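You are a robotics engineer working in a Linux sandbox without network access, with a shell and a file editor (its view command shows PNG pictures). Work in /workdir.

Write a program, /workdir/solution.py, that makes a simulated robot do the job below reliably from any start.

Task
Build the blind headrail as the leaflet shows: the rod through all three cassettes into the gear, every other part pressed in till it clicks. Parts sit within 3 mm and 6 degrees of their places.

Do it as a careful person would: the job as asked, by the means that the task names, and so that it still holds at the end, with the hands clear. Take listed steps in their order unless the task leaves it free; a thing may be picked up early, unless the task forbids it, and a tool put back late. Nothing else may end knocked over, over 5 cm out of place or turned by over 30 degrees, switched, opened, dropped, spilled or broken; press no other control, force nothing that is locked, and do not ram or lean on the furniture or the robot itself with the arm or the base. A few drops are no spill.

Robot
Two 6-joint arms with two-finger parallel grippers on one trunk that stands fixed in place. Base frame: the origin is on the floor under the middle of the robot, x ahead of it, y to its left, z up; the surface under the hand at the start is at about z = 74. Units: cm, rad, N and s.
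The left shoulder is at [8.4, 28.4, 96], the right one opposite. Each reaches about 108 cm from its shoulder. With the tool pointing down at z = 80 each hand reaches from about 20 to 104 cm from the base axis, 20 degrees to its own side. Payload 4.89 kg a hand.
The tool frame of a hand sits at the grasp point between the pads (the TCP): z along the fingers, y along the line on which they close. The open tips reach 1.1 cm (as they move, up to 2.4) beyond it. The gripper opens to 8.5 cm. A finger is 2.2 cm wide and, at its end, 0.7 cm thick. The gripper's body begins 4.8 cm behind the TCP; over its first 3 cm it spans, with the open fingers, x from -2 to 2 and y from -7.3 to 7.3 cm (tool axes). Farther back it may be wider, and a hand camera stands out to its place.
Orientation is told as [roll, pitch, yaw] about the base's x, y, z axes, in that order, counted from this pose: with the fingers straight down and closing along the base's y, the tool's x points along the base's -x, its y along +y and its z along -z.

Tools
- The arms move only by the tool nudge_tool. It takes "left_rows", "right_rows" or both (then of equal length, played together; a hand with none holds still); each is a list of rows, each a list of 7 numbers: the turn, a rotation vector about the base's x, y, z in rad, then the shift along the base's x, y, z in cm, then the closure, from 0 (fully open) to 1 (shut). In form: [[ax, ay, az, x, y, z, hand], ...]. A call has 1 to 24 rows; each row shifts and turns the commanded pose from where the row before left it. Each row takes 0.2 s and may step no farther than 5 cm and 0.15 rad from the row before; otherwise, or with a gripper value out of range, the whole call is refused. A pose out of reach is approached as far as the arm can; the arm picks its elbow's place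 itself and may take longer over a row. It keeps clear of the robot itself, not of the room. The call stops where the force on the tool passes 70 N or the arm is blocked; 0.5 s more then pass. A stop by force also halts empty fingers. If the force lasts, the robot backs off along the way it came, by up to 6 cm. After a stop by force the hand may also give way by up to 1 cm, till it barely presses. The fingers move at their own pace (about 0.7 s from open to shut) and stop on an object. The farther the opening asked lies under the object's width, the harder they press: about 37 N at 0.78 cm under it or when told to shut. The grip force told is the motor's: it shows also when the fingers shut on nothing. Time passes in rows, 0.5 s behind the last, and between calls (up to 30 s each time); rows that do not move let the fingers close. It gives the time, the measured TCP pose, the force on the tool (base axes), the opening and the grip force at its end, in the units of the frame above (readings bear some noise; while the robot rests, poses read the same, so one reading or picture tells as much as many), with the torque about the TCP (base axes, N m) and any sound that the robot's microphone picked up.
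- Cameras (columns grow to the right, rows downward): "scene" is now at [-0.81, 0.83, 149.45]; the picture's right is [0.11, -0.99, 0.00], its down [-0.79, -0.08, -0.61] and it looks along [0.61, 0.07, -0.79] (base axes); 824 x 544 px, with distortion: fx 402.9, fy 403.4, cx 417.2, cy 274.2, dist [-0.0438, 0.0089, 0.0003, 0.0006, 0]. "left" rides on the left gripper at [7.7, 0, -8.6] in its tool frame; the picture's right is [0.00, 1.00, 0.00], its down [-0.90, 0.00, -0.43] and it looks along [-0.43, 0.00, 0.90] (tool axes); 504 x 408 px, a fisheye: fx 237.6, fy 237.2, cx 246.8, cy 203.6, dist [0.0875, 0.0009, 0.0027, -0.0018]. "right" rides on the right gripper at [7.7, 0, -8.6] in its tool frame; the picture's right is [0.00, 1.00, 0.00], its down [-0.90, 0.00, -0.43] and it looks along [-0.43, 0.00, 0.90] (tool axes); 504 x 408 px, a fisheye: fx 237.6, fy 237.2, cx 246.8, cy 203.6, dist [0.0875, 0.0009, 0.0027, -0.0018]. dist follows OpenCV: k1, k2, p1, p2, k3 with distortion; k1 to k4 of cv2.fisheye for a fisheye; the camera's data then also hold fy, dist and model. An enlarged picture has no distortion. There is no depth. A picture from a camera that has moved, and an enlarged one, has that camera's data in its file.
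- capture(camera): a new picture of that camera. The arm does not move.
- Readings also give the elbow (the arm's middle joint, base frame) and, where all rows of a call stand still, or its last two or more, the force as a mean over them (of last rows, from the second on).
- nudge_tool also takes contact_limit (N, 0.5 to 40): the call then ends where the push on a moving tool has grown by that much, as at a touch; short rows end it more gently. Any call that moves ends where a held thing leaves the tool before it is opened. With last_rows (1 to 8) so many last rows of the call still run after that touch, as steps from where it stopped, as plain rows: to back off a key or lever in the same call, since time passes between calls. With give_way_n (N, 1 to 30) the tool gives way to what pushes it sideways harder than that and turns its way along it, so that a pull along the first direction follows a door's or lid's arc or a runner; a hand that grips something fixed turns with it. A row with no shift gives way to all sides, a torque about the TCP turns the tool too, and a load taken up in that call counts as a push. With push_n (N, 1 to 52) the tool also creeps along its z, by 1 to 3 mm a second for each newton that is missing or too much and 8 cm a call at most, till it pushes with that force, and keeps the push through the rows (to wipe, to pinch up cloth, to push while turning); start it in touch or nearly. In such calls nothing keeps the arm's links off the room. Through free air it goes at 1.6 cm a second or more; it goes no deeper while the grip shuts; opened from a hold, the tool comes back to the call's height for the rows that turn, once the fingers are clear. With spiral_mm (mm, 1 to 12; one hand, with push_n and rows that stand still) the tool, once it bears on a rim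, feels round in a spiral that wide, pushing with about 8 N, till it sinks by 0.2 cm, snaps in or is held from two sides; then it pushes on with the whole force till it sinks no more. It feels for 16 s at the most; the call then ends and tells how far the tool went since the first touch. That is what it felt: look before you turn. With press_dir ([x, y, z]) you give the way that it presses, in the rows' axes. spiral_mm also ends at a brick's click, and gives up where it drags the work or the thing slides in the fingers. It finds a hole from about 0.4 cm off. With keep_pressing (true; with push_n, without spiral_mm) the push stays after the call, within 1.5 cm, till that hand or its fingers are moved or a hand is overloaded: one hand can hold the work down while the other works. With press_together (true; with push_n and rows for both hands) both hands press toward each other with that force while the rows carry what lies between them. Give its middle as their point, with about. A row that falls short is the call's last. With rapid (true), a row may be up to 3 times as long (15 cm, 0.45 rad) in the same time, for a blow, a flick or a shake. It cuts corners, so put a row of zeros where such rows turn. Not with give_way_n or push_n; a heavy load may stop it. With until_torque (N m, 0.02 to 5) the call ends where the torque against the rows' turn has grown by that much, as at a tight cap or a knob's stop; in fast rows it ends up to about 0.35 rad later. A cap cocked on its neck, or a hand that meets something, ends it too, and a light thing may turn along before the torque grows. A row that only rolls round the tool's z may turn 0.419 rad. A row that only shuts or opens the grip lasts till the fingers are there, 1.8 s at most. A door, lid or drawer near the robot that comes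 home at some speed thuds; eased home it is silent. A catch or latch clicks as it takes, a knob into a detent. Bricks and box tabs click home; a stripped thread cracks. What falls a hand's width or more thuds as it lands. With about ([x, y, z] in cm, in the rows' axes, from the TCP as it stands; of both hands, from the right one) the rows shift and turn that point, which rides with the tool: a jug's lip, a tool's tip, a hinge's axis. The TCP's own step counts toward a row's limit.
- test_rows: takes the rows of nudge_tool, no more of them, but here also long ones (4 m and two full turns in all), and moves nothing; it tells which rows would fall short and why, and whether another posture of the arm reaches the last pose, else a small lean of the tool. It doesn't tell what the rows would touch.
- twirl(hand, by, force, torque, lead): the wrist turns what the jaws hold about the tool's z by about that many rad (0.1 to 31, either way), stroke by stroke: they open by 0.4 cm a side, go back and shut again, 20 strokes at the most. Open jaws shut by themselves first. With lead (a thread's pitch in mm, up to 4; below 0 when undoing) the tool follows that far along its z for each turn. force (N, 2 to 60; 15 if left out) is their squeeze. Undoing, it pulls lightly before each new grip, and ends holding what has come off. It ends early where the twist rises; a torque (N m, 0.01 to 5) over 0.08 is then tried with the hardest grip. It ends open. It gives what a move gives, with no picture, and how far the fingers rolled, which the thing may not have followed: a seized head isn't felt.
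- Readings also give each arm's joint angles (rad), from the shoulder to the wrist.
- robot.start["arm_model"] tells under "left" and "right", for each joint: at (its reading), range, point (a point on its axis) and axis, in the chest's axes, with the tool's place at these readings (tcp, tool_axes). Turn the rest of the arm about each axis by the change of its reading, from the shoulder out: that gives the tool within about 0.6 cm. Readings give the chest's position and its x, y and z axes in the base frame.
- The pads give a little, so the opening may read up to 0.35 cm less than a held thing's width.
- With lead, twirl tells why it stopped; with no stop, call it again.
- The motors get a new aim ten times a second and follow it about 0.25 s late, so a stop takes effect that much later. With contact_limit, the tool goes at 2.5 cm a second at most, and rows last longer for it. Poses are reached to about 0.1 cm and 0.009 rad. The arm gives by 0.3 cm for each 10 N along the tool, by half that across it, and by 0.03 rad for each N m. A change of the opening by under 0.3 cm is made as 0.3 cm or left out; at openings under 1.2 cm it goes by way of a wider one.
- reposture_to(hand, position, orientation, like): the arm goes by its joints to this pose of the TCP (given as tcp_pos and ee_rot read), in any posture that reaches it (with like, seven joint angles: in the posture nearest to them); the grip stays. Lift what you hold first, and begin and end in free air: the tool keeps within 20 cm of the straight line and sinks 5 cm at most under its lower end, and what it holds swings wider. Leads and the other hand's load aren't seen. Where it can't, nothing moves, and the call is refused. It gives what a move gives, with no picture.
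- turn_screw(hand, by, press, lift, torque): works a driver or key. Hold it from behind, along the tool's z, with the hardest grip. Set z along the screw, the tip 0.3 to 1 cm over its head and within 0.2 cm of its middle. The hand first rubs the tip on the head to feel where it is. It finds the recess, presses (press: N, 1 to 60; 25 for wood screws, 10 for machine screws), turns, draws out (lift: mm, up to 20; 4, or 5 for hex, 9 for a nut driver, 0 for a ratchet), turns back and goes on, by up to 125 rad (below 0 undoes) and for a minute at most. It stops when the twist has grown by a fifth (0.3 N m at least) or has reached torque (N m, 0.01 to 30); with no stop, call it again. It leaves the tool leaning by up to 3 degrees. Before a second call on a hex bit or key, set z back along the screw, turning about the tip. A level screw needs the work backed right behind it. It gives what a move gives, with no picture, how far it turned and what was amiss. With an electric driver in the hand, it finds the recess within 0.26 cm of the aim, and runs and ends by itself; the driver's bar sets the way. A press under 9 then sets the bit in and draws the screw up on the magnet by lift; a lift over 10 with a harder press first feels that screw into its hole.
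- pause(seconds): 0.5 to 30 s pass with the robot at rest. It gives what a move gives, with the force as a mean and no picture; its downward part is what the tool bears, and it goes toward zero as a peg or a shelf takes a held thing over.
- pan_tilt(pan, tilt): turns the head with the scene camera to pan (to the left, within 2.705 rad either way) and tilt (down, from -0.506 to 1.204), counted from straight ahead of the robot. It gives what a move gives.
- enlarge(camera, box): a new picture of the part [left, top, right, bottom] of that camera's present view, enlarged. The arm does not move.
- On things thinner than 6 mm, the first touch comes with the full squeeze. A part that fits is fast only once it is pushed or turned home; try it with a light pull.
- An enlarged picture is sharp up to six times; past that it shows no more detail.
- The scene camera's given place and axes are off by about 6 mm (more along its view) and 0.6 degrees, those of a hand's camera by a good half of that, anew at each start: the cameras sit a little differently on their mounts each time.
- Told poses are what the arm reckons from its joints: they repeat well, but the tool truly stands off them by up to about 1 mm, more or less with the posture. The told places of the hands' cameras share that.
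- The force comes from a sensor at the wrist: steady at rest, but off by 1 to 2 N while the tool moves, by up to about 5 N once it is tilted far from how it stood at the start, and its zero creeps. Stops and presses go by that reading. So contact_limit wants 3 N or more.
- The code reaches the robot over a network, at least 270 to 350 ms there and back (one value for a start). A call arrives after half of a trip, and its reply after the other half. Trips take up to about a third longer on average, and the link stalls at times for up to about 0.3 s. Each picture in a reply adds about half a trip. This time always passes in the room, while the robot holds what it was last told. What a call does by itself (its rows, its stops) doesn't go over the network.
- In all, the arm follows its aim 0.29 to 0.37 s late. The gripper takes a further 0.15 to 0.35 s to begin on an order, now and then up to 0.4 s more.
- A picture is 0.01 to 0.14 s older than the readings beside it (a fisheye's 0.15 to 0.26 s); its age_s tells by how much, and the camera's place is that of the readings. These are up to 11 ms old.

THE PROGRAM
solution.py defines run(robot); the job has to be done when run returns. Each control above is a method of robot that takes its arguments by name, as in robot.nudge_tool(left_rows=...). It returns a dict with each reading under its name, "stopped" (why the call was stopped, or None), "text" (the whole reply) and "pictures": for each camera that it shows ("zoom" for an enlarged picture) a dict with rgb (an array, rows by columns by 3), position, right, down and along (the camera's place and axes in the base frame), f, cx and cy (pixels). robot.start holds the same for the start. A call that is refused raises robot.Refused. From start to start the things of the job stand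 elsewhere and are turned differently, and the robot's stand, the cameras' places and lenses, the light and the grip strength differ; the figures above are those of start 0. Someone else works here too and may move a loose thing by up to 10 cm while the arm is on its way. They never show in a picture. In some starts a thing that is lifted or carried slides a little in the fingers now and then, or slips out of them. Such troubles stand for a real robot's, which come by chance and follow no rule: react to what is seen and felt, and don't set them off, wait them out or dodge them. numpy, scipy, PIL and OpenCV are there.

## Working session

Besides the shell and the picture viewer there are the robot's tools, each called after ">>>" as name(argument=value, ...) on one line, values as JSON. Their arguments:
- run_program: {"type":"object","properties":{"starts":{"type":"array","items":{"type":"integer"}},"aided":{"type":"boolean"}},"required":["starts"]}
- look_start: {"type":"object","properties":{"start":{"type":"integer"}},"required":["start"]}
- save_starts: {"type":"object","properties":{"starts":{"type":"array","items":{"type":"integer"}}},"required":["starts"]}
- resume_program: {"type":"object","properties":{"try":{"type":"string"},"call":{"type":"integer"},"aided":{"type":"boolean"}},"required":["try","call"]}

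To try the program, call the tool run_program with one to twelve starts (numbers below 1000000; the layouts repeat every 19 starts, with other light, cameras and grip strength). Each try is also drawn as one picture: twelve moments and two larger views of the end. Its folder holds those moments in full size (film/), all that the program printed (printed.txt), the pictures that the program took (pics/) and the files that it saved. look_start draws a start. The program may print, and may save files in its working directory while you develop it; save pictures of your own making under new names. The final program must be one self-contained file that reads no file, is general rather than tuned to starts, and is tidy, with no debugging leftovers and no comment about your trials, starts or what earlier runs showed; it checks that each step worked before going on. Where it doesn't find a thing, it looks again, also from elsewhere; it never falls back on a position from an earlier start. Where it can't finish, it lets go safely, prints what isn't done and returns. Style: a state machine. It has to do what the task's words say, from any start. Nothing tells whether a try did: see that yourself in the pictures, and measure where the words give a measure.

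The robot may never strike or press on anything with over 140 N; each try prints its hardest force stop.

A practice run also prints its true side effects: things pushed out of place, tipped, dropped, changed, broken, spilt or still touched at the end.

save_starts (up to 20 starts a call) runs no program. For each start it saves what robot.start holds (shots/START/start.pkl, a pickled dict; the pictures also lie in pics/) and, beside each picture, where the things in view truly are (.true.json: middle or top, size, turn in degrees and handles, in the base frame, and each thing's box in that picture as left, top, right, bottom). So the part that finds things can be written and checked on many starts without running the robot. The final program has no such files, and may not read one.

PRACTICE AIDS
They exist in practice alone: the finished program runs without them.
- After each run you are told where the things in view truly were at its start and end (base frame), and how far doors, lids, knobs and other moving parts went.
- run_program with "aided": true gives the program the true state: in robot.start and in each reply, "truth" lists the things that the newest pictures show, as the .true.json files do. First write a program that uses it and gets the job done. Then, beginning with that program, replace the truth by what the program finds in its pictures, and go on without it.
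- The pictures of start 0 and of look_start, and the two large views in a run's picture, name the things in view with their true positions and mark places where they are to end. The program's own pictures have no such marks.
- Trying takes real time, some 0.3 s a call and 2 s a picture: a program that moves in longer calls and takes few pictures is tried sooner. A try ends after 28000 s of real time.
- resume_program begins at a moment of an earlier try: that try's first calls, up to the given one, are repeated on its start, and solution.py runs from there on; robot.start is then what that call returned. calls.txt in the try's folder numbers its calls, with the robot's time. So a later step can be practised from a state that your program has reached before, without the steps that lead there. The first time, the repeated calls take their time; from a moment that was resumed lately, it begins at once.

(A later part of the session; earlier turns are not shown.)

```bash
cd /workdir && cat src/j_job.py
```

```text
# ----------------------------------------------------------------------------------------------
# The job, as a state machine. Each state is a method that returns the next state.
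# ----------------------------------------------------------------------------------------------

State = enum.Enum("State", "FIND_BENCH CALIBRATE SURVEY SWEEP CHOOSE INSPECT PICK SET_DOWN INSERT LOWER PRESS REGRIP "
                           "PICK_ROD HOLD_CHANNEL FEED_ROD PUSH_ROD CHECK RECOVER GIVE_UP DONE")

STEPS = ([(GEAR, GEAR_SEAT)] + [(CASSETTE, x) for x in CASSETTE_SEATS] + [(ROD, None), (PLUG, PLUG_SEAT)]
         + [(CLIP, x) for x in CLIP_SEATS])
HEAD_POSES = ((0.0, 0.88), (0.25, 0.8), (-0.25, 0.8))
CALIBRATION_VIEWS = ((0, 0), (90, 15), (150, 0), (0, 25), (-90, 15), (-150, 0))
CAMERA_SPREAD, SCENE_SPREAD = [0.4] * 3 + [0.007] * 3, [0.6] * 3 + [0.01] * 3
HAND_BOX = ((-6.0, -7.5, -24.0), (11.0, 7.5, 2.5))
ROD_TAIL_HOME, ROD_OVERHANG, ROD_START, FEED_END = 15.65, 20.0, 15.3, 19.5
MAX_PRESS = 56.0
MAX_TROUBLES, MAX_STATES = 8, 70


class Job:
    def __init__(self, robot):
        self.head, self.bench = Head(robot), Bench()
        self.arms = [Arm(robot, "left"), Arm(robot, "right")]
        self.steps, self.mounted, self.doubted = list(STEPS), [], []
        self.calibrated = False
        self.arm = self.holder = self.part = self.grasp = self.top = self.hold = None
        self.aside = self.in_seat = False
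        self.troubles = self.states = 0

    def run(self, state=State.FIND_BENCH):
        while state is not State.DONE:
            self.states += 1
            if state is not State.GIVE_UP and (self.troubles > MAX_TROUBLES or self.states > MAX_STATES):
                state = State.GIVE_UP
            try:
                state = getattr(self, state.name.lower())()
            except (Trouble, self.head.robot.Refused) as trouble:
                print(f"{state.name}: {trouble}")
                self.troubles += 1
                state = State.DONE if state is State.GIVE_UP else State.RECOVER

    # Helpers for all states.

    def finish_step(self):
        self.steps.pop(0)
        self.part, self.troubles, self.states = None, 0, 0
        return State.SURVEY if self.steps else State.CHECK

    def nearest_arms(self, place):
        return sorted(self.arms, key=lambda arm: abs(arm.linkage.base[1] - place[1]))

    def obstacles(self, arm, without=None):
        return self.bench.obstacles(without) + [Obstacle(other.pose, HAND_BOX, 0.5)
                                                for other in self.arms if other is not arm]

    def park(self, arms):
        for arm in arms:
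            if distance(arm.pose, arm.home) > 1 and not arm.travel(arm.home, self.obstacles(arm)):
                arm.go(shifted(arm.aim, 8 * Z))
                if not arm.travel(arm.home, self.obstacles(arm)):
                    raise Trouble(f"the {arm.name} hand finds no way back")

    def bring(self, arm, goal, then=(), without=None):
        """Takes a hand to a pose, the other one out of its way if that is free. False if it can't."""
        if arm.room(goal, self.bench.obstacles(without)) < 0.3:
            return False
        self.park(a for a in self.arms if a not in (arm, self.holder) and not len(a.load))
        return arm.travel(goal, self.obstacles(arm, without), then)

    def peer_at(self, arm, place, yaw, lean, away):
        """Brings a hand's camera to look at a place. False if it can't."""
        goal = arm.vantage(place, yaw, lean, away)
        return arm.room(goal, self.bench.obstacles()) > 1.5 and self.bring(arm, goal)

    def round_rail(self, x, reach, top=WALL_TOP):
        """Points round a stretch of the channel."""
        return apply(self.bench.channel, corners(((x - reach, -3.0, 0), (x + reach, 3.0, top))))

    def measure_channel(self, view):
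        """The channel's pose as a close view shows it."""
        channel = find_rail(view, self.bench.rail, self.bench.channel)
        if channel is None:
            raise Trouble("the channel isn't where it was")
        self.bench.channel = self.bench.level(channel)
        return channel

    def check_grip(self, low, high):
        if not low - 0.4 < self.arm.opening < high + 0.3:
            raise Trouble(f"the {self.arm.name} hand doesn't hold what it should")

    def measure_hold(self, points=np.zeros((0, 3))):
        """Looks how the part sits in the hand now. Returns the view."""
        arm, kind = self.arm, self.part.kind
        self.check_grip(min(self.grasp.width, kind.grip_width), self.grasp.width)
        expected = arm.pose @ self.hold
        view = arm.look(np.vstack([points, apply(expected, corners((-kind.half - 1, kind.half + 1)))]))
        T = find_held(view, kind.shape, view.tool @ self.hold)
        if support([view], kind.shape, T) < 0.35:
            raise Trouble(f"the {kind.name} doesn't show in the hand")
        self.hold, self.part.pose = inv(view.tool) @ T, T
        arm.carry(kind.box, self.hold)
        view.blinds.append((T, [np.array(box) + [[-0.05], [0.05]] for box in kind.shape.solid]))
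        return view

    # Getting to know the bench.

    def find_bench(self):
        bench = self.bench
        self.park(self.arms)
        for pan, tilt in HEAD_POSES:
            self.head.turn_to(pan, tilt)
            view = self.head.overview()
            board = find_board(view)
            channel = None if board is None else find_channel(view, CHANNEL, board, 30)
            if channel is not None:
                bench.board, bench.leaflet = board, find_leaflet(view, board)
                bench.channel = bench.level(channel)
                return State.CALIBRATE
        raise Trouble("the board with the channel doesn't show")

    def calibrate(self):
        """Each hand looks at its end of the channel from all round; that also sets the cameras right."""
        bench, found, darkness = self.bench, [], {}
        for arm, end in zip(self.arms, (-1, 1)):
            target, views = apply(bench.channel, (13 * end, 0, 1.5)), []
            for yaw, lean in CALIBRATION_VIEWS:
                if self.peer_at(arm, target, yaw, lean, 23):
                    views.append(arm.look(self.round_rail(13 * end, 9)))
            if len(views) < 3:
                raise Trouble(f"the {arm.name} hand can't get round the channel")
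            arm.correction, (channel,) = adjust(
                views, [(CHANNEL, bench.channel, [2, 2, 0.05, 0.001, 0.001, 0.03])], CAMERA_SPREAD,
                [(0.25, 3.0), (0.15, 0.9), (0.1, 0), (0.06, 0)])
            if min(support([view], CHANNEL, channel) for view in views) < 0.4:
                raise Trouble("the pictures of the channel don't agree")
            bench.channel = bench.level(channel)
            found.append(channel)
            darkness[end] = floor_darkness(views, channel, end)
        if distance(*found) > 0.7:
            raise Trouble("the channel has moved")
        bench.channel = bench.level(pose(unit(found[0][:3, :3] + found[1][:3, :3]), (found[0] + found[1])[:3, 3] / 2))
        if darkness[1] > darkness[-1]:
            bench.channel = turned(bench.channel, Z, 180)

        self.park(self.arms)
        views = self.head.tiles(bench.board)
        self.head.correction, (bench.board, channel) = adjust(
            views, [(BOARD, bench.board, [1.5, 1.5, 0.01, 1e-4, 1e-4, 0.02]),
                    (CHANNEL, bench.channel, [0.05, 0.05, 0.01, 1e-4, 1e-4, 1e-3])], SCENE_SPREAD,
            [(0.25, 3.5), (0.15, 0.6), (0.12, 0)])
        if support(views, CHANNEL, channel) < 0.35:
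            raise Trouble("the channel has moved")
        self.calibrated = True
        return State.SURVEY

    def missing_kinds(self):
        return [kind for kind in KINDS if sum(k is kind for k, _ in self.steps)
                > sum(p.kind is kind for p in self.bench.loose)]

    def add_parts(self, views, any_side):
        """Looks for the parts that are unaccounted for."""
        bench = self.bench
        masked = bench.known() + [(p.pose, p.kind.box) for p in bench.loose]
        found = find_parts(views, bench.board, masked, self.missing_kinds(), any_side)
        for part in sorted(found, key=lambda p: 0.15 * sum(overlap(p, d) for d in self.doubted) - p.score):
            if part.kind in self.missing_kinds() and not any(overlap(part, p) for p in bench.loose):
                bench.loose.append(part)

    def survey(self):
        """With both hands out of the way, brings the knowledge of the bench up to date."""
        bench = self.bench
        self.park(self.arms)
        overview, views = self.head.overview(), self.head.tiles(bench.board)
        if support([overview], LEAFLET, bench.leaflet) < 0.7:
            bench.leaflet = find_leaflet(overview, bench.board)
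        poses = [bench.channel, find_channel(overview, bench.rail, bench.channel, 30)]
        poses = [refine(views, bench.rail, T, ON_BOARD, (0.3, 0.2, 0.12)) for T in poses if T is not None]
        channel = max(poses, key=lambda T: merit(views, bench.rail, T))
        if distance(channel, bench.channel) > 0.4 or turn_between(channel, bench.channel) > 1:
            bench.channel = bench.level(channel)
        for view in views:
            view.blinds = bench.blinds()
        if (ROD, None) in self.steps:
            bench.rod = find_rod(views, bench.board)
        bench.loose = [part for part in bench.loose if still_there(views, part)]
        for any_side in (False, True) * (not self.in_seat):
            if self.missing_kinds() and (not any_side or CLIP in self.missing_kinds()):
                self.add_parts(views, any_side)
        return State.PRESS if self.in_seat else State.CHOOSE

    def sweep(self):
        """Looks all over the table with the hands' cameras for what the next step needs."""
        bench, kind = self.bench, self.steps[0][0]
        for x, y in itertools.product((-50, -25, 0, 25, 50), (-6, 16, 38)):
            place = apply(bench.board, (x, y, 0))
            arm = self.nearest_arms(place)[0]
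            if self.peer_at(arm, place, heading(place * (0, 1, 0) + (60, 0, 0)), 0, 36):
                view = arm.look(place + corners(((-17, -17, 0), (17, 17, 0))))
                view.blinds += bench.blinds()
                if kind is ROD:
                    bench.rod = find_rod([view], bench.board)
                else:
                    self.add_parts([view], True)
            if bench.rod is not None if kind is ROD else any(p.kind is kind for p in bench.loose):
                return State.CHOOSE
        raise Trouble(f"the {name_of(kind)} doesn't show anywhere")

    def choose(self):
        bench = self.bench
        kind, seat = self.steps[0]
        self.aside = kind is ROD
        if kind is ROD:
            if bench.rod is None:
                return State.SWEEP
            zones = [Obstacle(bench.channel, ROD_RUN_UP), Obstacle(bench.rod, ((-6, -2.5, -2), (6, 2.5, 4)))]
            parts = [p for p in bench.loose if clearance(placed(p.pose, spheres_in(p.kind.box, 1, 0)), zones) < 0.1]
            if not parts:
                return State.PICK_ROD
        else:
            parts = [p for p in bench.loose if p.kind is kind]
            if not parts:
                return State.SWEEP
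        near = apply(bench.channel, (seat or 0) * X)
        self.part = min(parts, key=lambda p: (not p.sure, np.linalg.norm(p.place - near)))
        return State.PICK if self.part.sure else State.INSPECT

    # Handling the parts.

    def inspect(self):
        """Looks closely at the chosen part, till it is clear how it lies."""
        bench, part, kind = self.bench, self.part, self.part.kind
        level = part.pose[:3, 2] if abs(part.up @ Z) < 0.5 else part.pose[:3, 0]
        yaws = sorted(((heading(level) + a + 180) % 360 - 180 for a in kind.view_yaws), key=abs)
        views, poses, best = [], [], None
        sights = [(yaw, 20, 19) for yaw in yaws] + [(yaw, 0, 22) for yaw in yaws + [0]]
        for arm, sight in itertools.product(self.nearest_arms(part.place), sights):
            if not self.peer_at(arm, part.place, *sight):
                continue
            views.append(arm.look(part.place + corners(cube(np.linalg.norm(kind.half) + 0.3))))
            views[-1].blinds += bench.blinds()
            poses += find_near(views[-1], kind, kind.ups, part.place, bench.board, LOOSE)[:3]
            poses = [refine(views, kind.shape, T, LOOSE, (0.2, 0.12, 0.08)) for T in poses]
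            best = max(poses, key=lambda T: merit(views, kind.shape, T), default=None)
            if best is not None and support(views, kind.shape, best) > 0.5:
                best, sureness = way_up(views, kind, best)
                if sureness > 20 and len(views) >= 2 or len(views) == 4:
                    break
            else:
                best = None
                if len(views) >= (3 if poses else 2):
                    break
        if best is None:
            bench.loose.remove(part)
            self.doubted.append(part)
            raise Trouble(f"no {kind.name} shows where one was seen")
        part.pose, part.sure = best, True
        return State.PICK

    def pick(self):
        bench, part, kind = self.bench, self.part, self.part.kind
        options = picks(bench, self.nearest_arms(part.place), part, self.aside)
        for arm, grasp, top in itertools.islice(options, 16):
            at = part.pose @ grasp.tool
            if self.bring(arm, backed_off(at), [at]):
                break
        else:
            return self.make_room()
        arm.set_opening(grasp.opening)
        view = arm.look(part.place + corners(cube(np.linalg.norm(kind.half) + 0.5)))
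        view.blinds += bench.blinds()
        T = find_again(view, kind.shape, part.pose, 1.5, 18, [0.5, 0.5, 0.1, 0.03, 0.03, 0.1])
        if support([view], kind.shape, T) < 0.45 or distance(T, part.pose) > 1.0:
            part.sure = False
            return State.INSPECT
        part.pose, at = T, T @ grasp.tool
        if arm.room(at, bench.obstacles(part), grasp.opening) < 0.03:
            return State.PICK
        self.arm, self.grasp, self.top = arm, grasp, top
        part.sure = False
        self.take()
        bench.loose.remove(part)
        arm.go(shifted(arm.aim, LIFT * Z), 1.0)
        return State.INSERT if top is None else State.SET_DOWN

    def take(self):
        """From its place behind the chosen grasp, the hand closes in on the part and grips it."""
        arm, kind, grasp = self.arm, self.part.kind, self.grasp
        at = self.part.pose @ grasp.tool
        if any(arm.steer(backed_off(at, way), step, 6) for way, step in ((3.5, 0.5), (0, 0.4))):
            if distance(arm.pose, at) > 0.3:
                raise Trouble(f"the hand met something on its way to the {kind.name}")
        self.hold = inv(grasp.tool)
        arm.set_opening(0)
        self.check_grip(min(grasp.width, kind.grip_width), grasp.width)
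        arm.carry(kind.box, self.hold)

    def make_room(self):
        """Where the hand can't get at a part, its nearest neighbour is put aside."""
< truncated lines 298-374 >
....channel

        def height():
            return (inv(channel) @ arm.pose @ self.hold)[2, 3] - kind.seat_height

        if kind.tight:
            arm.press(arm.pose[2, 3] - height() - 0.35, MAX_PRESS)
        else:
            for _ in range(4):
                if height() > 0.9:
                    arm.move(shifted(arm.aim, (0.7 - height()) * Z), 0.2, contact_limit=6)
            if kind.entry_shift:
                arm.move(shifted(arm.aim, -0.9 * kind.entry_shift * channel[:3, 0] - 0.1 * Z), 0.12, contact_limit=4)
            for _ in range(3):
                arm.move(shifted(arm.aim, -(height() + 0.3) * Z), 0.1, contact_limit=6)
                if height() < 0.4:
                    break
        self.part.pose, self.in_seat = arm.pose @ self.hold, True
        arm.let_go(arm.opening + 1.2)
        arm.go(shifted(arm.aim, 5.5 * Z), 1.0)
        return State.PRESS

    def grip_is_poor(self):
        """Whether the part has slid so that the fingers would meet the channel or hold it askew."""
        kind = self.part.kind
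        tips = apply(inv(self.hold), [(x, 0, tip_reach(kind.grip_width)) for x in (-1.1, 1.1)])
        too_deep = kind is not CLIP and tips[:, 2].min() + kind.seat_height < WALL_TOP - 0.15
        return too_deep or angle(self.hold[:3, 2], -Z) > 20

    def pressing_pose(self):
        kind, (seat, inward) = self.part.kind, self.seat()
        top = apply(seat, (0.8 * kind.grip_shift, 0, kind.half[2]))
        return self.bench.channel @ grasp_at(top, -Z, -inward * Y, kind.press_opening, 0).tool

    def measure_seating(self):
        """Looks at the part in the channel. Returns its pose against its seat."""
        bench, arm, kind = self.bench, self.arm, self.part.kind
        seat = self.seat()[0]
        view = arm.look(self.round_seat(5.0))
        view.blinds.append((bench.channel @ seat, [kind.box]))
        channel = self.measure_channel(view)
        view.blinds[-1] = (channel, bench.rail.boxes)
        self.part.pose = find_held(view, kind.shape, channel @ seat)
        if support([view], kind.shape, self.part.pose) < 0.35:
            self.in_seat = False
            raise Trouble(f"the {kind.name} doesn't show in its seat")
        return inv(channel @ seat) @ self.part.pose

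    def press(self):
        """Presses the part home with the fingertips, till it clicks, and looks whether it sits."""
        bench, arm, kind = self.bench, self.arm, self.part.kind
        above = shifted(self.pressing_pose(), 4.5 * Z)
        if distance(arm.pose, above) > 3 and not self.bring(arm, above):
            raise Trouble(f"the hand finds no way to the {kind.name}")
        off = self.measure_seating()
        for _ in range(2):
            if arm.clicked or abs(off[0, 3]) > 0.8 or off[2, 3] > 1.9 or turn_between(off, pose()) > 15:
                break
            touch = self.pressing_pose()
            arm.set_opening(kind.press_opening)
            arm.steer(shifted(touch, (off[2, 3] + 1.2) * Z), 0.5)
            arm.press(touch[2, 3] - 0.4, MAX_PRESS)
            arm.go(shifted(arm.aim, 1.5 * Z), 0.5)
            arm.asked_opening = kind.grip_width + 1.8
            arm.go(shifted(touch, 4.5 * Z))
            off = self.measure_seating()
        self.in_seat = False
        if arm.clicked or (distance(off, pose()) < 0.25 and turn_between(off, pose()) < 4):
            if not arm.clicked:
                print(f"The {kind.name} sits in its seat, but no click was heard.")
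            seat = self.seat()[0]
            bench.mount(kind.shape, kind.box, seat[:3, 3] + off[0, 3] * X)
            self.mounted.append((kind, seat))
            return self.finish_step()
        self.troubles += 1
        return State.REGRIP

    def regrip(self):
        """Grips a part that doesn't sit. A tight one is stood upright where it is, any other lifted out."""
        arm, part, kind = self.arm, self.part, self.part.kind
        self.grasp = min(mounting_grasps(kind)[:2], key=lambda g: turn_between(part.pose @ g.tool, arm.pose))
        arm.set_opening(self.grasp.opening)
        self.take()
        if not kind.tight:
            arm.go(shifted(arm.aim, LIFT * Z), 1.0)
            return State.INSERT
        seat = max(kind.twins(self.bench.channel @ self.seat()[0]), key=lambda T: T[:3, 0] @ part.pose[:3, 0])
        foot = apply(part.pose, -kind.half * Z) - apply(seat, -kind.half * Z)
        arm.go(shifted(seat, foot * Z) @ inv(self.hold), 0.4)
        return State.LOWER

    # The rod.

    def rod_at(self, channel, tip, height=ROD_HEIGHT, across=0.0):
        """The tool's pose that puts the held rod along the channel, with its tip at this x."""
        return channel @ pose(None, (tip + ROD_HALF_LENGTH, across, height)) @ inv(self.hold)

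    def measure_rod(self, own, channel):
        """Looks how the rod sits in the hand now, with the hand's camera and the scene camera."""
        arm = self.arm
        self.check_grip(2 * ROD_HALF_WIDTH + 0.1, 2 * ROD_HALF_WIDTH)
        expected = own.tool @ self.hold
        scene = self.head.look(np.vstack([apply(expected, corners(np.array(ROD_BOX) + [[-2], [2]])),
                                          self.round_rail(12, 6)]))
        scene.blinds = [(a.pose, hand_blind(a.opening) + [((-6, -5, -30), (10, 5, -8))]) for a in self.arms]
        seen = refine([scene], self.bench.rail, channel, [0.3, 0.3, 0.01, 1e-4, 1e-4, 1e-3], (0.3, 0.2, 0.12))
        scene.pose = shifted(scene.pose, channel[:3, 3] - seen[:3, 3])
        scene.blinds.append((channel, self.bench.rail.boxes))
        T = find_held_rod(own, scene, expected)
        if support([scene], ROD, T) < 0.3:
            raise Trouble("the rod doesn't show in the hand")
        self.hold = inv(own.tool) @ T
        arm.carry(ROD_BOX, self.hold)

    def pick_rod(self):
        bench = self.bench
        rod = max((bench.rod, turned(bench.rod, Z, 180)), key=lambda T: T[:3, 0] @ bench.channel[:3, 0])
        arm = self.arm = self.nearest_arms(apply(bench.channel, 35 * X))[0]
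        for overhang, gap in itertools.product(ROD_OVERHANG + np.array([0, -1, 1, -2, 2]), (1.0, 0.5)):
            tips = np.array([overhang - ROD_HALF_LENGTH, 0, -0.35])
            tips[2] = max(tips[2], ground(bench.board, apply(rod, tips)) + 0.17 - apply(rod, tips * X)[2])
            grasp = grasp_at(tips, -Z, Y, 2 * ROD_HALF_WIDTH, gap)
            at = rod @ grasp.tool
            if has_room(arm, at, grasp, bench.obstacles(ROD)) and self.bring(arm, backed_off(at), [at]):
                break
        else:
            raise Trouble("the hand can't get at the rod")
        arm.set_opening(grasp.opening)
        view = arm.look(apply(rod, corners(((tips[0] - 14, -2, 0), (tips[0] + 3, 2, 0)))))
        view.blinds += bench.blinds()
        rod = find_again(view, ROD, rod, 1.2, 2.4, [0.5, 0.5, 0.03, 0.001, 0.001, 0.02])
        rod = shifted(rod, rod[:3, 0] * ((bench.rod[:3, 3] - rod[:3, 3]) @ rod[:3, 0]))
        if support([view], ROD, rod) < 0.4:
            raise Trouble("the rod isn't where it was")
        at = rod @ grasp.tool
        if any(arm.steer(backed_off(at, way), step, 6) for way, step in ((2.5, 0.5), (0, 0.3))):
            if distance(arm.pose, at) > 0.2:
                raise Trouble("the hand met something on its way to the rod")
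        self.part, self.grasp, self.hold = None, grasp, inv(arm.pose) @ rod
        self.hold[1, 3] -= apply(self.hold, tips * X)[1]
        arm.set_opening(0)
        self.check_grip(2 * ROD_HALF_WIDTH + 0.1, 2 * ROD_HALF_WIDTH)
        arm.carry(ROD_BOX, self.hold)
        bench.rod = None
        arm.go(shifted(arm.aim, LIFT * Z), 1.0)
        if not self.bring(arm, self.rod_at(bench.channel, ROD_START, 7.5)):
            raise Trouble("the hand finds no way to the channel's end")
        return State.HOLD_CHANNEL

    def hold_channel(self):
        """The other hand grips the channel, which is loose, near the gear."""
        bench = self.bench
        arm = next(a for a in self.arms if a is not self.arm)
        for x in (-14.5, -12, -9.5, -16.5, -7.5):
            grasp = grasp_at(np.array([x, 0, 1.8]), -Z, -Y, 2 * CHANNEL_HALF_WIDTH, 0.7)
            at = bench.channel @ grasp.tool
            if has_room(arm, at, grasp, bench.obstacles(CHANNEL)) and self.bring(arm, backed_off(at), [at]):
                break
        else:
            raise Trouble("the hand can't get at the channel")
        arm.set_opening(grasp.opening)
        self.measure_channel(arm.look(self.round_rail(x + 5, 8, 5.0)))
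        at = bench.channel @ grasp.tool
        if any(arm.steer(backed_off(at, way), 0.4, 6) for way in (3.5, 0)):
            raise Trouble("the hand met something on its way to the channel")
        self.holder = arm
        arm.set_opening(0)
        if abs(arm.opening - grasp.width) > 0.4:
            raise Trouble("the hand doesn't hold the channel")
        return State.FEED_ROD if len(self.arm.load) else State.PUSH_ROD

    def feed_rod(self):
        """Threads the rod into the cassettes, as far as the fingers can go."""
        arm = self.arm
        arm.go(self.rod_at(self.bench.channel, 1.0, 7.5))
        view = arm.look(self.round_rail(14, 7, 7.5))
        view.blinds.append((view.tool @ self.hold, [np.array(ROD_BOX) + [[-0.1], [0.1]]]))
        channel = self.measure_channel(view)
        view.blinds.pop()
        self.measure_rod(view, channel)
        arm.go(self.rod_at(channel, ROD_START, 7.5))
        if any(arm.steer(self.rod_at(channel, ROD_START, h), 0.5, 5) for h in (4.0, ROD_HEIGHT)):
            raise Trouble("the rod met something on its way down")
        self.measure_rod(arm.look(apply(arm.pose @ self.hold, corners(((-9, -1.5, 0), (4, 1.5, 0))))), channel)
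        mouth = CASSETTE_SEATS[-1] + CASSETTE.half[0]

        def advance(tip, step, limit):
            in_mouth = apply(self.hold, (max(mouth - 1.0 - tip, 0) - ROD_HALF_LENGTH) * X)
            return arm.steer(self.rod_at(channel, tip, ROD_HEIGHT + up, across), step, limit, in_mouth)

        for up, across in ((0, 0), (0.22, 0), (-0.22, 0), (0, 0.22), (0, -0.22), (0.4, 0), (-0.4, 0)):
            if not any(advance(mouth + ahead, 0.15, 5) for ahead in (1.0, 0.4, -1.5)):
                break
            arm.go(self.rod_at(channel, mouth + 1.0, ROD_HEIGHT + up, across), 0.3)
        else:
            raise Trouble("the rod doesn't find the cassette's hole")
        stops = 0
        while (left := apply(inv(channel), arm.pose[:3, 3])[0] - FEED_END) > 0.2:
            tip = apply(inv(channel) @ arm.pose @ self.hold, -ROD_HALF_LENGTH * X)[0]
            stops += advance(tip - min(left, 4.0), 0.35, 8)
            if stops > 3:
                raise Trouble("the rod sticks in the cassettes")
        self.bench.rod = arm.pose @ self.hold
        arm.let_go(2.0)
        arm.go(shifted(arm.aim, 4 * Z), 0.8)
        return State.PUSH_ROD

    def rod_tail(self):
        """Looks at the rod's free end from above it. Returns where that is along the channel."""
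        bench, arm = self.bench, self.arm
        tail = apply(inv(bench.channel) @ bench.rod, ROD_HALF_LENGTH * X)
        arm.asked_opening = 4.0
        arm.go(bench.channel @ grasp_at(tail + (2.5, 0, 4.0), -Z, Y, 0, 0).tool)
        view = arm.look(apply(bench.channel, tail + corners(((-6, -2.5, 0), (4, 2.5, 1)))))
        view.blinds.append((bench.channel, [b for b in bench.rail.boxes]))
        rod = slide_rod(view, bench.rod, 3.0)
        bench.rod = refine([view], ROD, rod, [0.2, 0.2, 0.1, 0.002, 0.004, 0.004], (0.3, 0.15, 0.08), rod)
        return apply(inv(bench.channel) @ bench.rod, ROD_HALF_LENGTH * X)

    def push_rod(self):
        """Pushes the rod's free end with the side of the shut fingers, till it is inside the channel."""
        bench, arm = self.bench, self.arm

        def behind(tail, height=0.0):
            tips = np.array([tail + PAD_HALF_WIDTH, 0, ROD_HEIGHT - 0.6 + height])
            return bench.channel @ grasp_at(tips, -Z, Y, 0, 0).tool

        tail = self.rod_tail()[0]
        for limit in (8, 14, 20):
            arm.set_opening(0)
            if any(arm.steer(behind(tail + 0.8, height), 0.5, 5) for height in (2.5, 0)):
                raise Trouble("the fingers don't get behind the rod")
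            for goal in [x for x in (26.0, 20.0, 17.6) if x < tail] + [ROD_TAIL_HOME - 0.08]:
                if arm.steer(behind(goal), 0.4 if goal > 17 else 0.12, limit):
                    break
            reached = apply(inv(bench.channel), arm.pose[:3, 3])[0] - PAD_HALF_WIDTH
            bench.rod = bench.channel @ pose(None, (reached - ROD_HALF_LENGTH, 0, ROD_HEIGHT))
            arm.go(behind(reached + 0.5), 0.3)
            arm.go(behind(reached + 0.5, 4.0), 0.8)
            tail = self.rod_tail()[0]
            if tail < ROD_TAIL_HOME + 0.25:
                bench.rod = None
                bench.mount(ROD, ROD_BOX, (tail - ROD_HALF_LENGTH, 0, ROD_HEIGHT))
                self.release_channel()
                return self.finish_step()
        raise Trouble("the rod doesn't go home")

    def release_channel(self):
        if self.holder:
            arm, self.holder = self.holder, None
            arm.let_go(arm.opening + 1.4)
            arm.go(shifted(arm.aim, APPROACH * Z), 1.0)

    # The end, and what to do about trouble.

    def check(self):
        self.park(self.arms)
        view = self.head.look(self.round_rail(0, 20, 5.0))
        channel = refine([view], self.bench.rail, self.bench.channel, ON_BOARD, (0.3, 0.2, 0.12))
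        view.blinds = [(channel, CHANNEL.boxes)]
        for kind, seat in self.mounted:
            if not looks_like(view, kind, channel @ seat):
                print(f"Clicked in, but not seen in the last picture: a {kind.name}.")
        print("The headrail is built.")
        return State.DONE

    def recover(self):
        """Gets the hands clear, and puts down what they still hold."""
        self.release_channel()
        for arm in self.arms:
            if len(arm.load) and self.part is not None and arm.opening > 1.0:
                arm.move(shifted(arm.aim, max(self.bench.board[2, 3] + 13 - arm.aim[2, 3], 0) * Z), 0.8)
                self.top = None
                return State.SET_DOWN
            if distance(arm.pose, arm.home) > 1:
                arm.let_go(arm.opening + 1.2)
                arm.move(backed_off(arm.aim, 4), 0.8)
                arm.move(shifted(arm.aim, 4 * Z))
        return State.SURVEY if self.calibrated else State.FIND_BENCH

    def give_up(self):
        print("Not done: " + ", ".join(name_of(kind) for kind, _ in self.steps) + ".")
        self.release_channel()
        for arm in self.arms:
            if len(arm.load):
                arm.move(shifted(arm.aim, -15 * Z), 0.3, contact_limit=4)
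                arm.let_go(arm.opening + 1.2)
                arm.move(backed_off(arm.aim))
        self.park(self.arms)
        return State.DONE


def name_of(kind):
    return "rod" if kind is ROD else kind.name
```

```bash
cd /workdir && sed -n 295,378p src/j_job.py; cat src/h_bench.py
```

```text
    def make_room(self):
        """Where the hand can't get at a part, its nearest neighbour is put aside."""
        others = [p for p in self.bench.loose if p is not self.part and distance(p.pose, self.part.pose) < 10]
        self.part.sure = False
        if not others:
            raise Trouble(f"the hand can't get at the {self.part.kind.name}")
        self.part, self.aside = min(others, key=lambda p: distance(p.pose, self.part.pose)), True
        return State.INSPECT

    def set_down(self):
        """Puts the held part down on a free spot, with the wanted side on top if that can be done."""
        bench, arm, part = self.bench, self.arm, self.part
        grasp = Grasp(inv(self.hold), self.grasp.width, self.grasp.width + 1.4)
        tops = [self.top] * (self.top is not None) + [nearest_axis(-grasp.tool[:3, 2])]
        options = (T for top in tops for T in itertools.islice(placings(bench, arm, part, grasp, top), 12))
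        for T in options:
            at = T @ grasp.tool
            if self.bring(arm, shifted(at, 5 * Z), [at]):
                break
        else:
            raise Trouble(f"there is no place for the {part.kind.name}")
        arm.go(shifted(at, 2 * Z))
        self.measure_hold()
        at = T @ inv(self.hold)
        if arm.room(at, bench.obstacles(), grasp.opening) < 0.03:
            arm.go(shifted(arm.aim, 3 * Z))
            return State.SET_DOWN
        if not arm.steer(shifted(at, 0.4 * Z), 0.4, 5):
            arm.steer(shifted(at, -0.5 * Z), 0.08, 3)
        part.pose = shifted(T, (arm.pose[:3, 3] - at[:3, 3]) * (1, 1, 0))
        part.sure = abs(arm.pose[2, 3] - at[2, 3]) < 0.6
        arm.let_go(grasp.opening)
        bench.loose.append(part)
        arm.go(backed_off(arm.aim), 1.0)
        return State.CHOOSE

    def seat(self):
        """The present step's seat in the channel's frame, and the way along x to the free side."""
        kind, x = self.steps[0]
        return pose(None, (x, 0, kind.seat_height)), 1 if x <= 0 else -1

    def round_seat(self, top=WALL_TOP):
        seat, inward = self.seat()
        return self.round_rail(seat[0, 3] + 5.0 * inward, 7.5, top)

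    def insert(self):
        """Lowers the held part into its seat, by what one picture shows of both, and lets go."""
        bench, arm, kind = self.bench, self.arm, self.part.kind
        seat, inward = self.seat()
        seat = max(kind.twins(seat), key=lambda T: inward * (T @ inv(self.hold))[0, 0])
        rim = WALL_TOP + kind.half[2] - kind.seat_height
        channel = bench.channel

        def at(height, along=kind.entry_shift, across=0.0):
            return channel @ shifted(seat, (along, across, height)) @ inv(self.hold)

        def descend(goal, step, limit):
            return arm.steer(goal, step, limit, apply(self.hold, -kind.half * Z))

        if not self.bring(arm, at(rim + 3.3), [at(0)]):
            raise Trouble(f"the hand finds no way to the {kind.name}'s seat")
        channel = self.measure_channel(self.measure_hold(self.round_seat()))
        if self.grip_is_poor():
            self.top = Z
            return State.SET_DOWN
        arm.clicked = False
        for across in (0, 0, 0.05, -0.05, 0, 0.1, -0.1, 0, 0.16, -0.16):
            descend(at(rim + 0.9), 0.5, 6)
            if across == 0:
                channel = self.measure_channel(self.measure_hold(self.round_seat()))
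            if not any(descend(at(rim + h, across=across), 0.12, 4) for h in (0.55, 0.2, -0.7)):
                break
        else:
            raise Trouble(f"the {kind.name} doesn't go into the channel")
        return State.LOWER

    def lower(self):
        """Takes the held part down to its seat and lets go. A tight one is pushed in while it is held."""
        arm, kind, channel = self.arm, self.part.kind, self.bench.channel

        def height():
            return (inv(channel) @ arm.pose @ self.hold)[2, 3] - kind.seat_height

# ----------------------------------------------------------------------------------------------
# What is known of the bench, and the ways to pick a part up and to put it down.
# ----------------------------------------------------------------------------------------------

APPROACH, LIFT = 6.0, 6.5
CHANNEL_BOX = ((-CHANNEL_HALF_LENGTH, -1.8, 0), (CHANNEL_HALF_LENGTH, 1.8, 3.4))
ROD_BOX = ROD.solid[0]
ROD_RUN_UP = ((CHANNEL_HALF_LENGTH, -3.0, -1.0), (53.0, 3.0, 6.0))
WALLS = [((-90, -60, -75), (-70, 100, 120)), ((-90, 61, -75), (90, 80, 120))]


class Bench:
    """The poses of the board, the leaflet, the channel, the loose rod and the loose parts."""

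    def __init__(self):
        self.board = self.leaflet = self.channel = self.rod = None
        self.loose = []
        self.rail, self.rail_boxes = CHANNEL, [CHANNEL_BOX]

    def mount(self, shape, box, offset):
        self.rail = self.rail.joined(shape, offset)
        self.rail_boxes.append(np.add(box, offset))

    def level(self, T):
        """A pose laid flat on the board."""
        return pose(rot(Z, heading(T[:3, 0])), [*T[:2, 3], self.board[2, 3]])

    def sheet(self, depth):
        """The pose and the box of the leaflet."""
        width, height = LEAFLET_SIZE
        return (self.leaflet @ pose(rot(Y, LEAFLET_LEAN)),
                ((-0.3, -width / 2, 0), (depth, width / 2, height)))

    def blinds(self):
        return [(self.channel, self.rail_boxes), (self.sheet(0.3)[0], [self.sheet(0.3)[1]])]

    def known(self):
        """(pose, box) of all that isn't a loose part."""
        found = [(T, box) for T, boxes in self.blinds() for box in boxes]
        found += [(self.board, box) for box in ROD_RESTS]
        return found + ([] if self.rod is None else [(self.rod, ROD_BOX)])

    def things(self, without=None):
        """The obstacles on the table and round it."""
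        found = [Obstacle(self.board, box, 0.25) for box in ROD_RESTS + WALLS]
        found.append(Obstacle(*self.sheet(9.0), 0.8))
        if without is not CHANNEL:
            found += [Obstacle(self.channel, box, 0.1) for box in self.rail_boxes]
        if self.rod is not None and without is not ROD:
            found.append(Obstacle(self.rod, ROD_BOX, 0.25))
        return found + [Obstacle(p.pose, p.kind.box, 0.1 if p.sure else 0.3)
                        for p in self.loose if p is not without]

    def obstacles(self, without=None):
        if self.board is None:
            return [Obstacle(pose(), ((25, -100, 0), (130, 100, TABLE_HEIGHT + 8)))]
        x, y = BOARD_HALF + 0.3
        return self.things(without) + [
            Obstacle(self.board, ((-66, -21, -75), (66, 61, -BOARD_THICKNESS))),
            Obstacle(self.board, ((-x, -y, -1), (x, y, 0)))]

    def free_spots(self, near, without=None):
        """Level places with room for a part, the handiest first."""
        spots = apply(self.board, grid((0, 10, 1), (56, 22), 2.0))
        things = self.things(without) + [Obstacle(self.channel, ROD_RUN_UP)]
        room = np.min([box_distance(spots, o.pose, o.box) - o.margin for o in things], axis=0)
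        good = (room > 4.5) & np.array([abs(rim_gap(self.board, s)[0]) > 3.9 for s in spots])
        cost = (np.linalg.norm(spots - near, axis=1) - 6 * np.minimum(room, 8)
                + 0.7 * np.linalg.norm(spots - self.channel[:3, 3], axis=1))
        chosen = []
        for spot in spots[good][cost[good].argsort()]:
            if len(chosen) < 14 and all(np.linalg.norm(spot - other) > 5 for other in chosen):
                chosen.append(spot)
        return chosen


@dataclass(eq=False)
class Grasp:
    """A way to hold a part. tool: the tool's pose in the part's frame."""
    tool: np.ndarray
    width: float
    opening: float


def grasp_at(tips, approach, closing, width, gap):
    R = np.column_stack([np.cross(closing, approach), closing, approach])
    return Grasp(pose(R, tips - approach * tip_reach(width)), width, width + 2 * gap)


def mounting_grasps(kind):
    """From above, by the sides, with the tips above the channel's walls."""
    return [grasp_at(kind.grip_shift * X + (kind.half[2] - share * kind.grip_depth) * Z,
                     -Z, side * Y, kind.grip_width, gap)
            for gap in (0.9, 0.5, 0.3) for share in (1.0, 0.75)
            for side in ((-1, 1) if kind.two_way else (-1,))]


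def moving_grasps(kind, up, to):
    """Grasps on a part whose axis up points upward, that can put it down with the axis to upward."""
    if up @ to > 0.5:
        closings = [np.roll(up, k) for k in (1, 2)]
        ways = [(c, np.cross(c, up), lean) for lean in (0, 20, -20, 38, -38) for c in closings]
    else:
        ways = [(np.cross(up, to), to, lean) for lean in (38, 45, 52, 31, 59)]
    grasps = []
    for gap, depth, (closing, toward, lean) in itertools.product(
            (0.9, 0.5, 0.3), (0.6, 0.3, 0.0, -0.3, -0.6, -1.0), ways):
        approach = -(np.cos(np.radians(lean)) * up + np.sin(np.radians(lean)) * toward)
        overlap = depth + (kind.half / np.maximum(np.abs(approach), 1e-3)).min()
        if overlap > 0.7 and not (kind is CLIP and abs(closing @ Z) > 0.5):
            width = 2 * abs(kind.half @ closing)
            sides = sorted((-1, 1), key=lambda side: -side * np.cross(closing, approach) @ toward)
            grasps += [grasp_at(depth * approach, approach, side * closing, width, gap) for side in sides]
    return grasps


def backed_off(T, way=APPROACH):
    return shifted(T, -way * T[:3, 2])


def has_room(arm, T, grasp, obstacles):
    """Whether the hand can come to T and leave it, open along its fingers and shut straight up."""
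    checks = [(T, grasp.width, 0.15), (T, grasp.opening, 0.15), (backed_off(T), grasp.opening, 0.8)]
    checks += [(backed_off(T, way), grasp.opening, 0.15) for way in (1.5, 3.5)]
    checks += [(shifted(T, up * Z), grasp.width, 0.15) for up in (1.5, 3.5, LIFT)]
    return all(arm.room(at, obstacles, opening) >= gap for at, opening, gap in checks)


def direct_steps(part):
    """(axis to stand on top, grasps) for what brings a part nearer to its seat; None: mount it."""
    if part.up @ Z > 0.5:
        return [(None, mounting_grasps(part.kind))]
    tops = [Z] if part.up @ Z > -0.5 else [X, -X, Y, -Y] if part.kind in (CLIP, PLUG) else [Y, -Y]
    return [(to, moving_grasps(part.kind, part.up, to)) for to in tops]


def placings(bench, arm, part, grasp, to):
    """Poses in which the arm can put a part down so that it can go on with it, the handiest first."""
    obstacles = bench.obstacles(part)
    R = standing_on(to)
    for spot in bench.free_spots(part.place, part):
        height = ground(bench.board, spot) + part.kind.drop(R)
        poses = [pose(rot(Z, yaw) @ R, [*spot[:2], height]) for yaw in range(0, 360, 30)]
        for T in sorted(poses, key=lambda T: turn_between(T @ grasp.tool, DOWN)
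                        + turn_between(T @ grasp.tool, part.pose @ grasp.tool)):
            if has_room(arm, T @ grasp.tool, grasp, obstacles) and any(
                    has_room(arm, T @ g.tool, g, obstacles)
                    for _, grasps in direct_steps(Part(part.kind, T, 1.0))
                    for g in grasps[:len(grasps) // 3]):
                yield T


def picks(bench, arms, part, aside):
    """(arm, grasp, axis to stand on top) for each way to go on with a part, the best first."""
    obstacles = bench.obstacles(part)
    steps = [] if aside else direct_steps(part)
    for to, grasps in steps + [(part.up, moving_grasps(part.kind, part.up, part.up))]:
        misses = 0
        for grasp, arm in itertools.product(grasps, arms):
            if misses < 12 and has_room(arm, part.pose @ grasp.tool, grasp, obstacles):
                if to is None or next(placings(bench, arm, part, grasp, to), None) is not None:
                    yield arm, grasp, to
                else:
                    misses += 1
```

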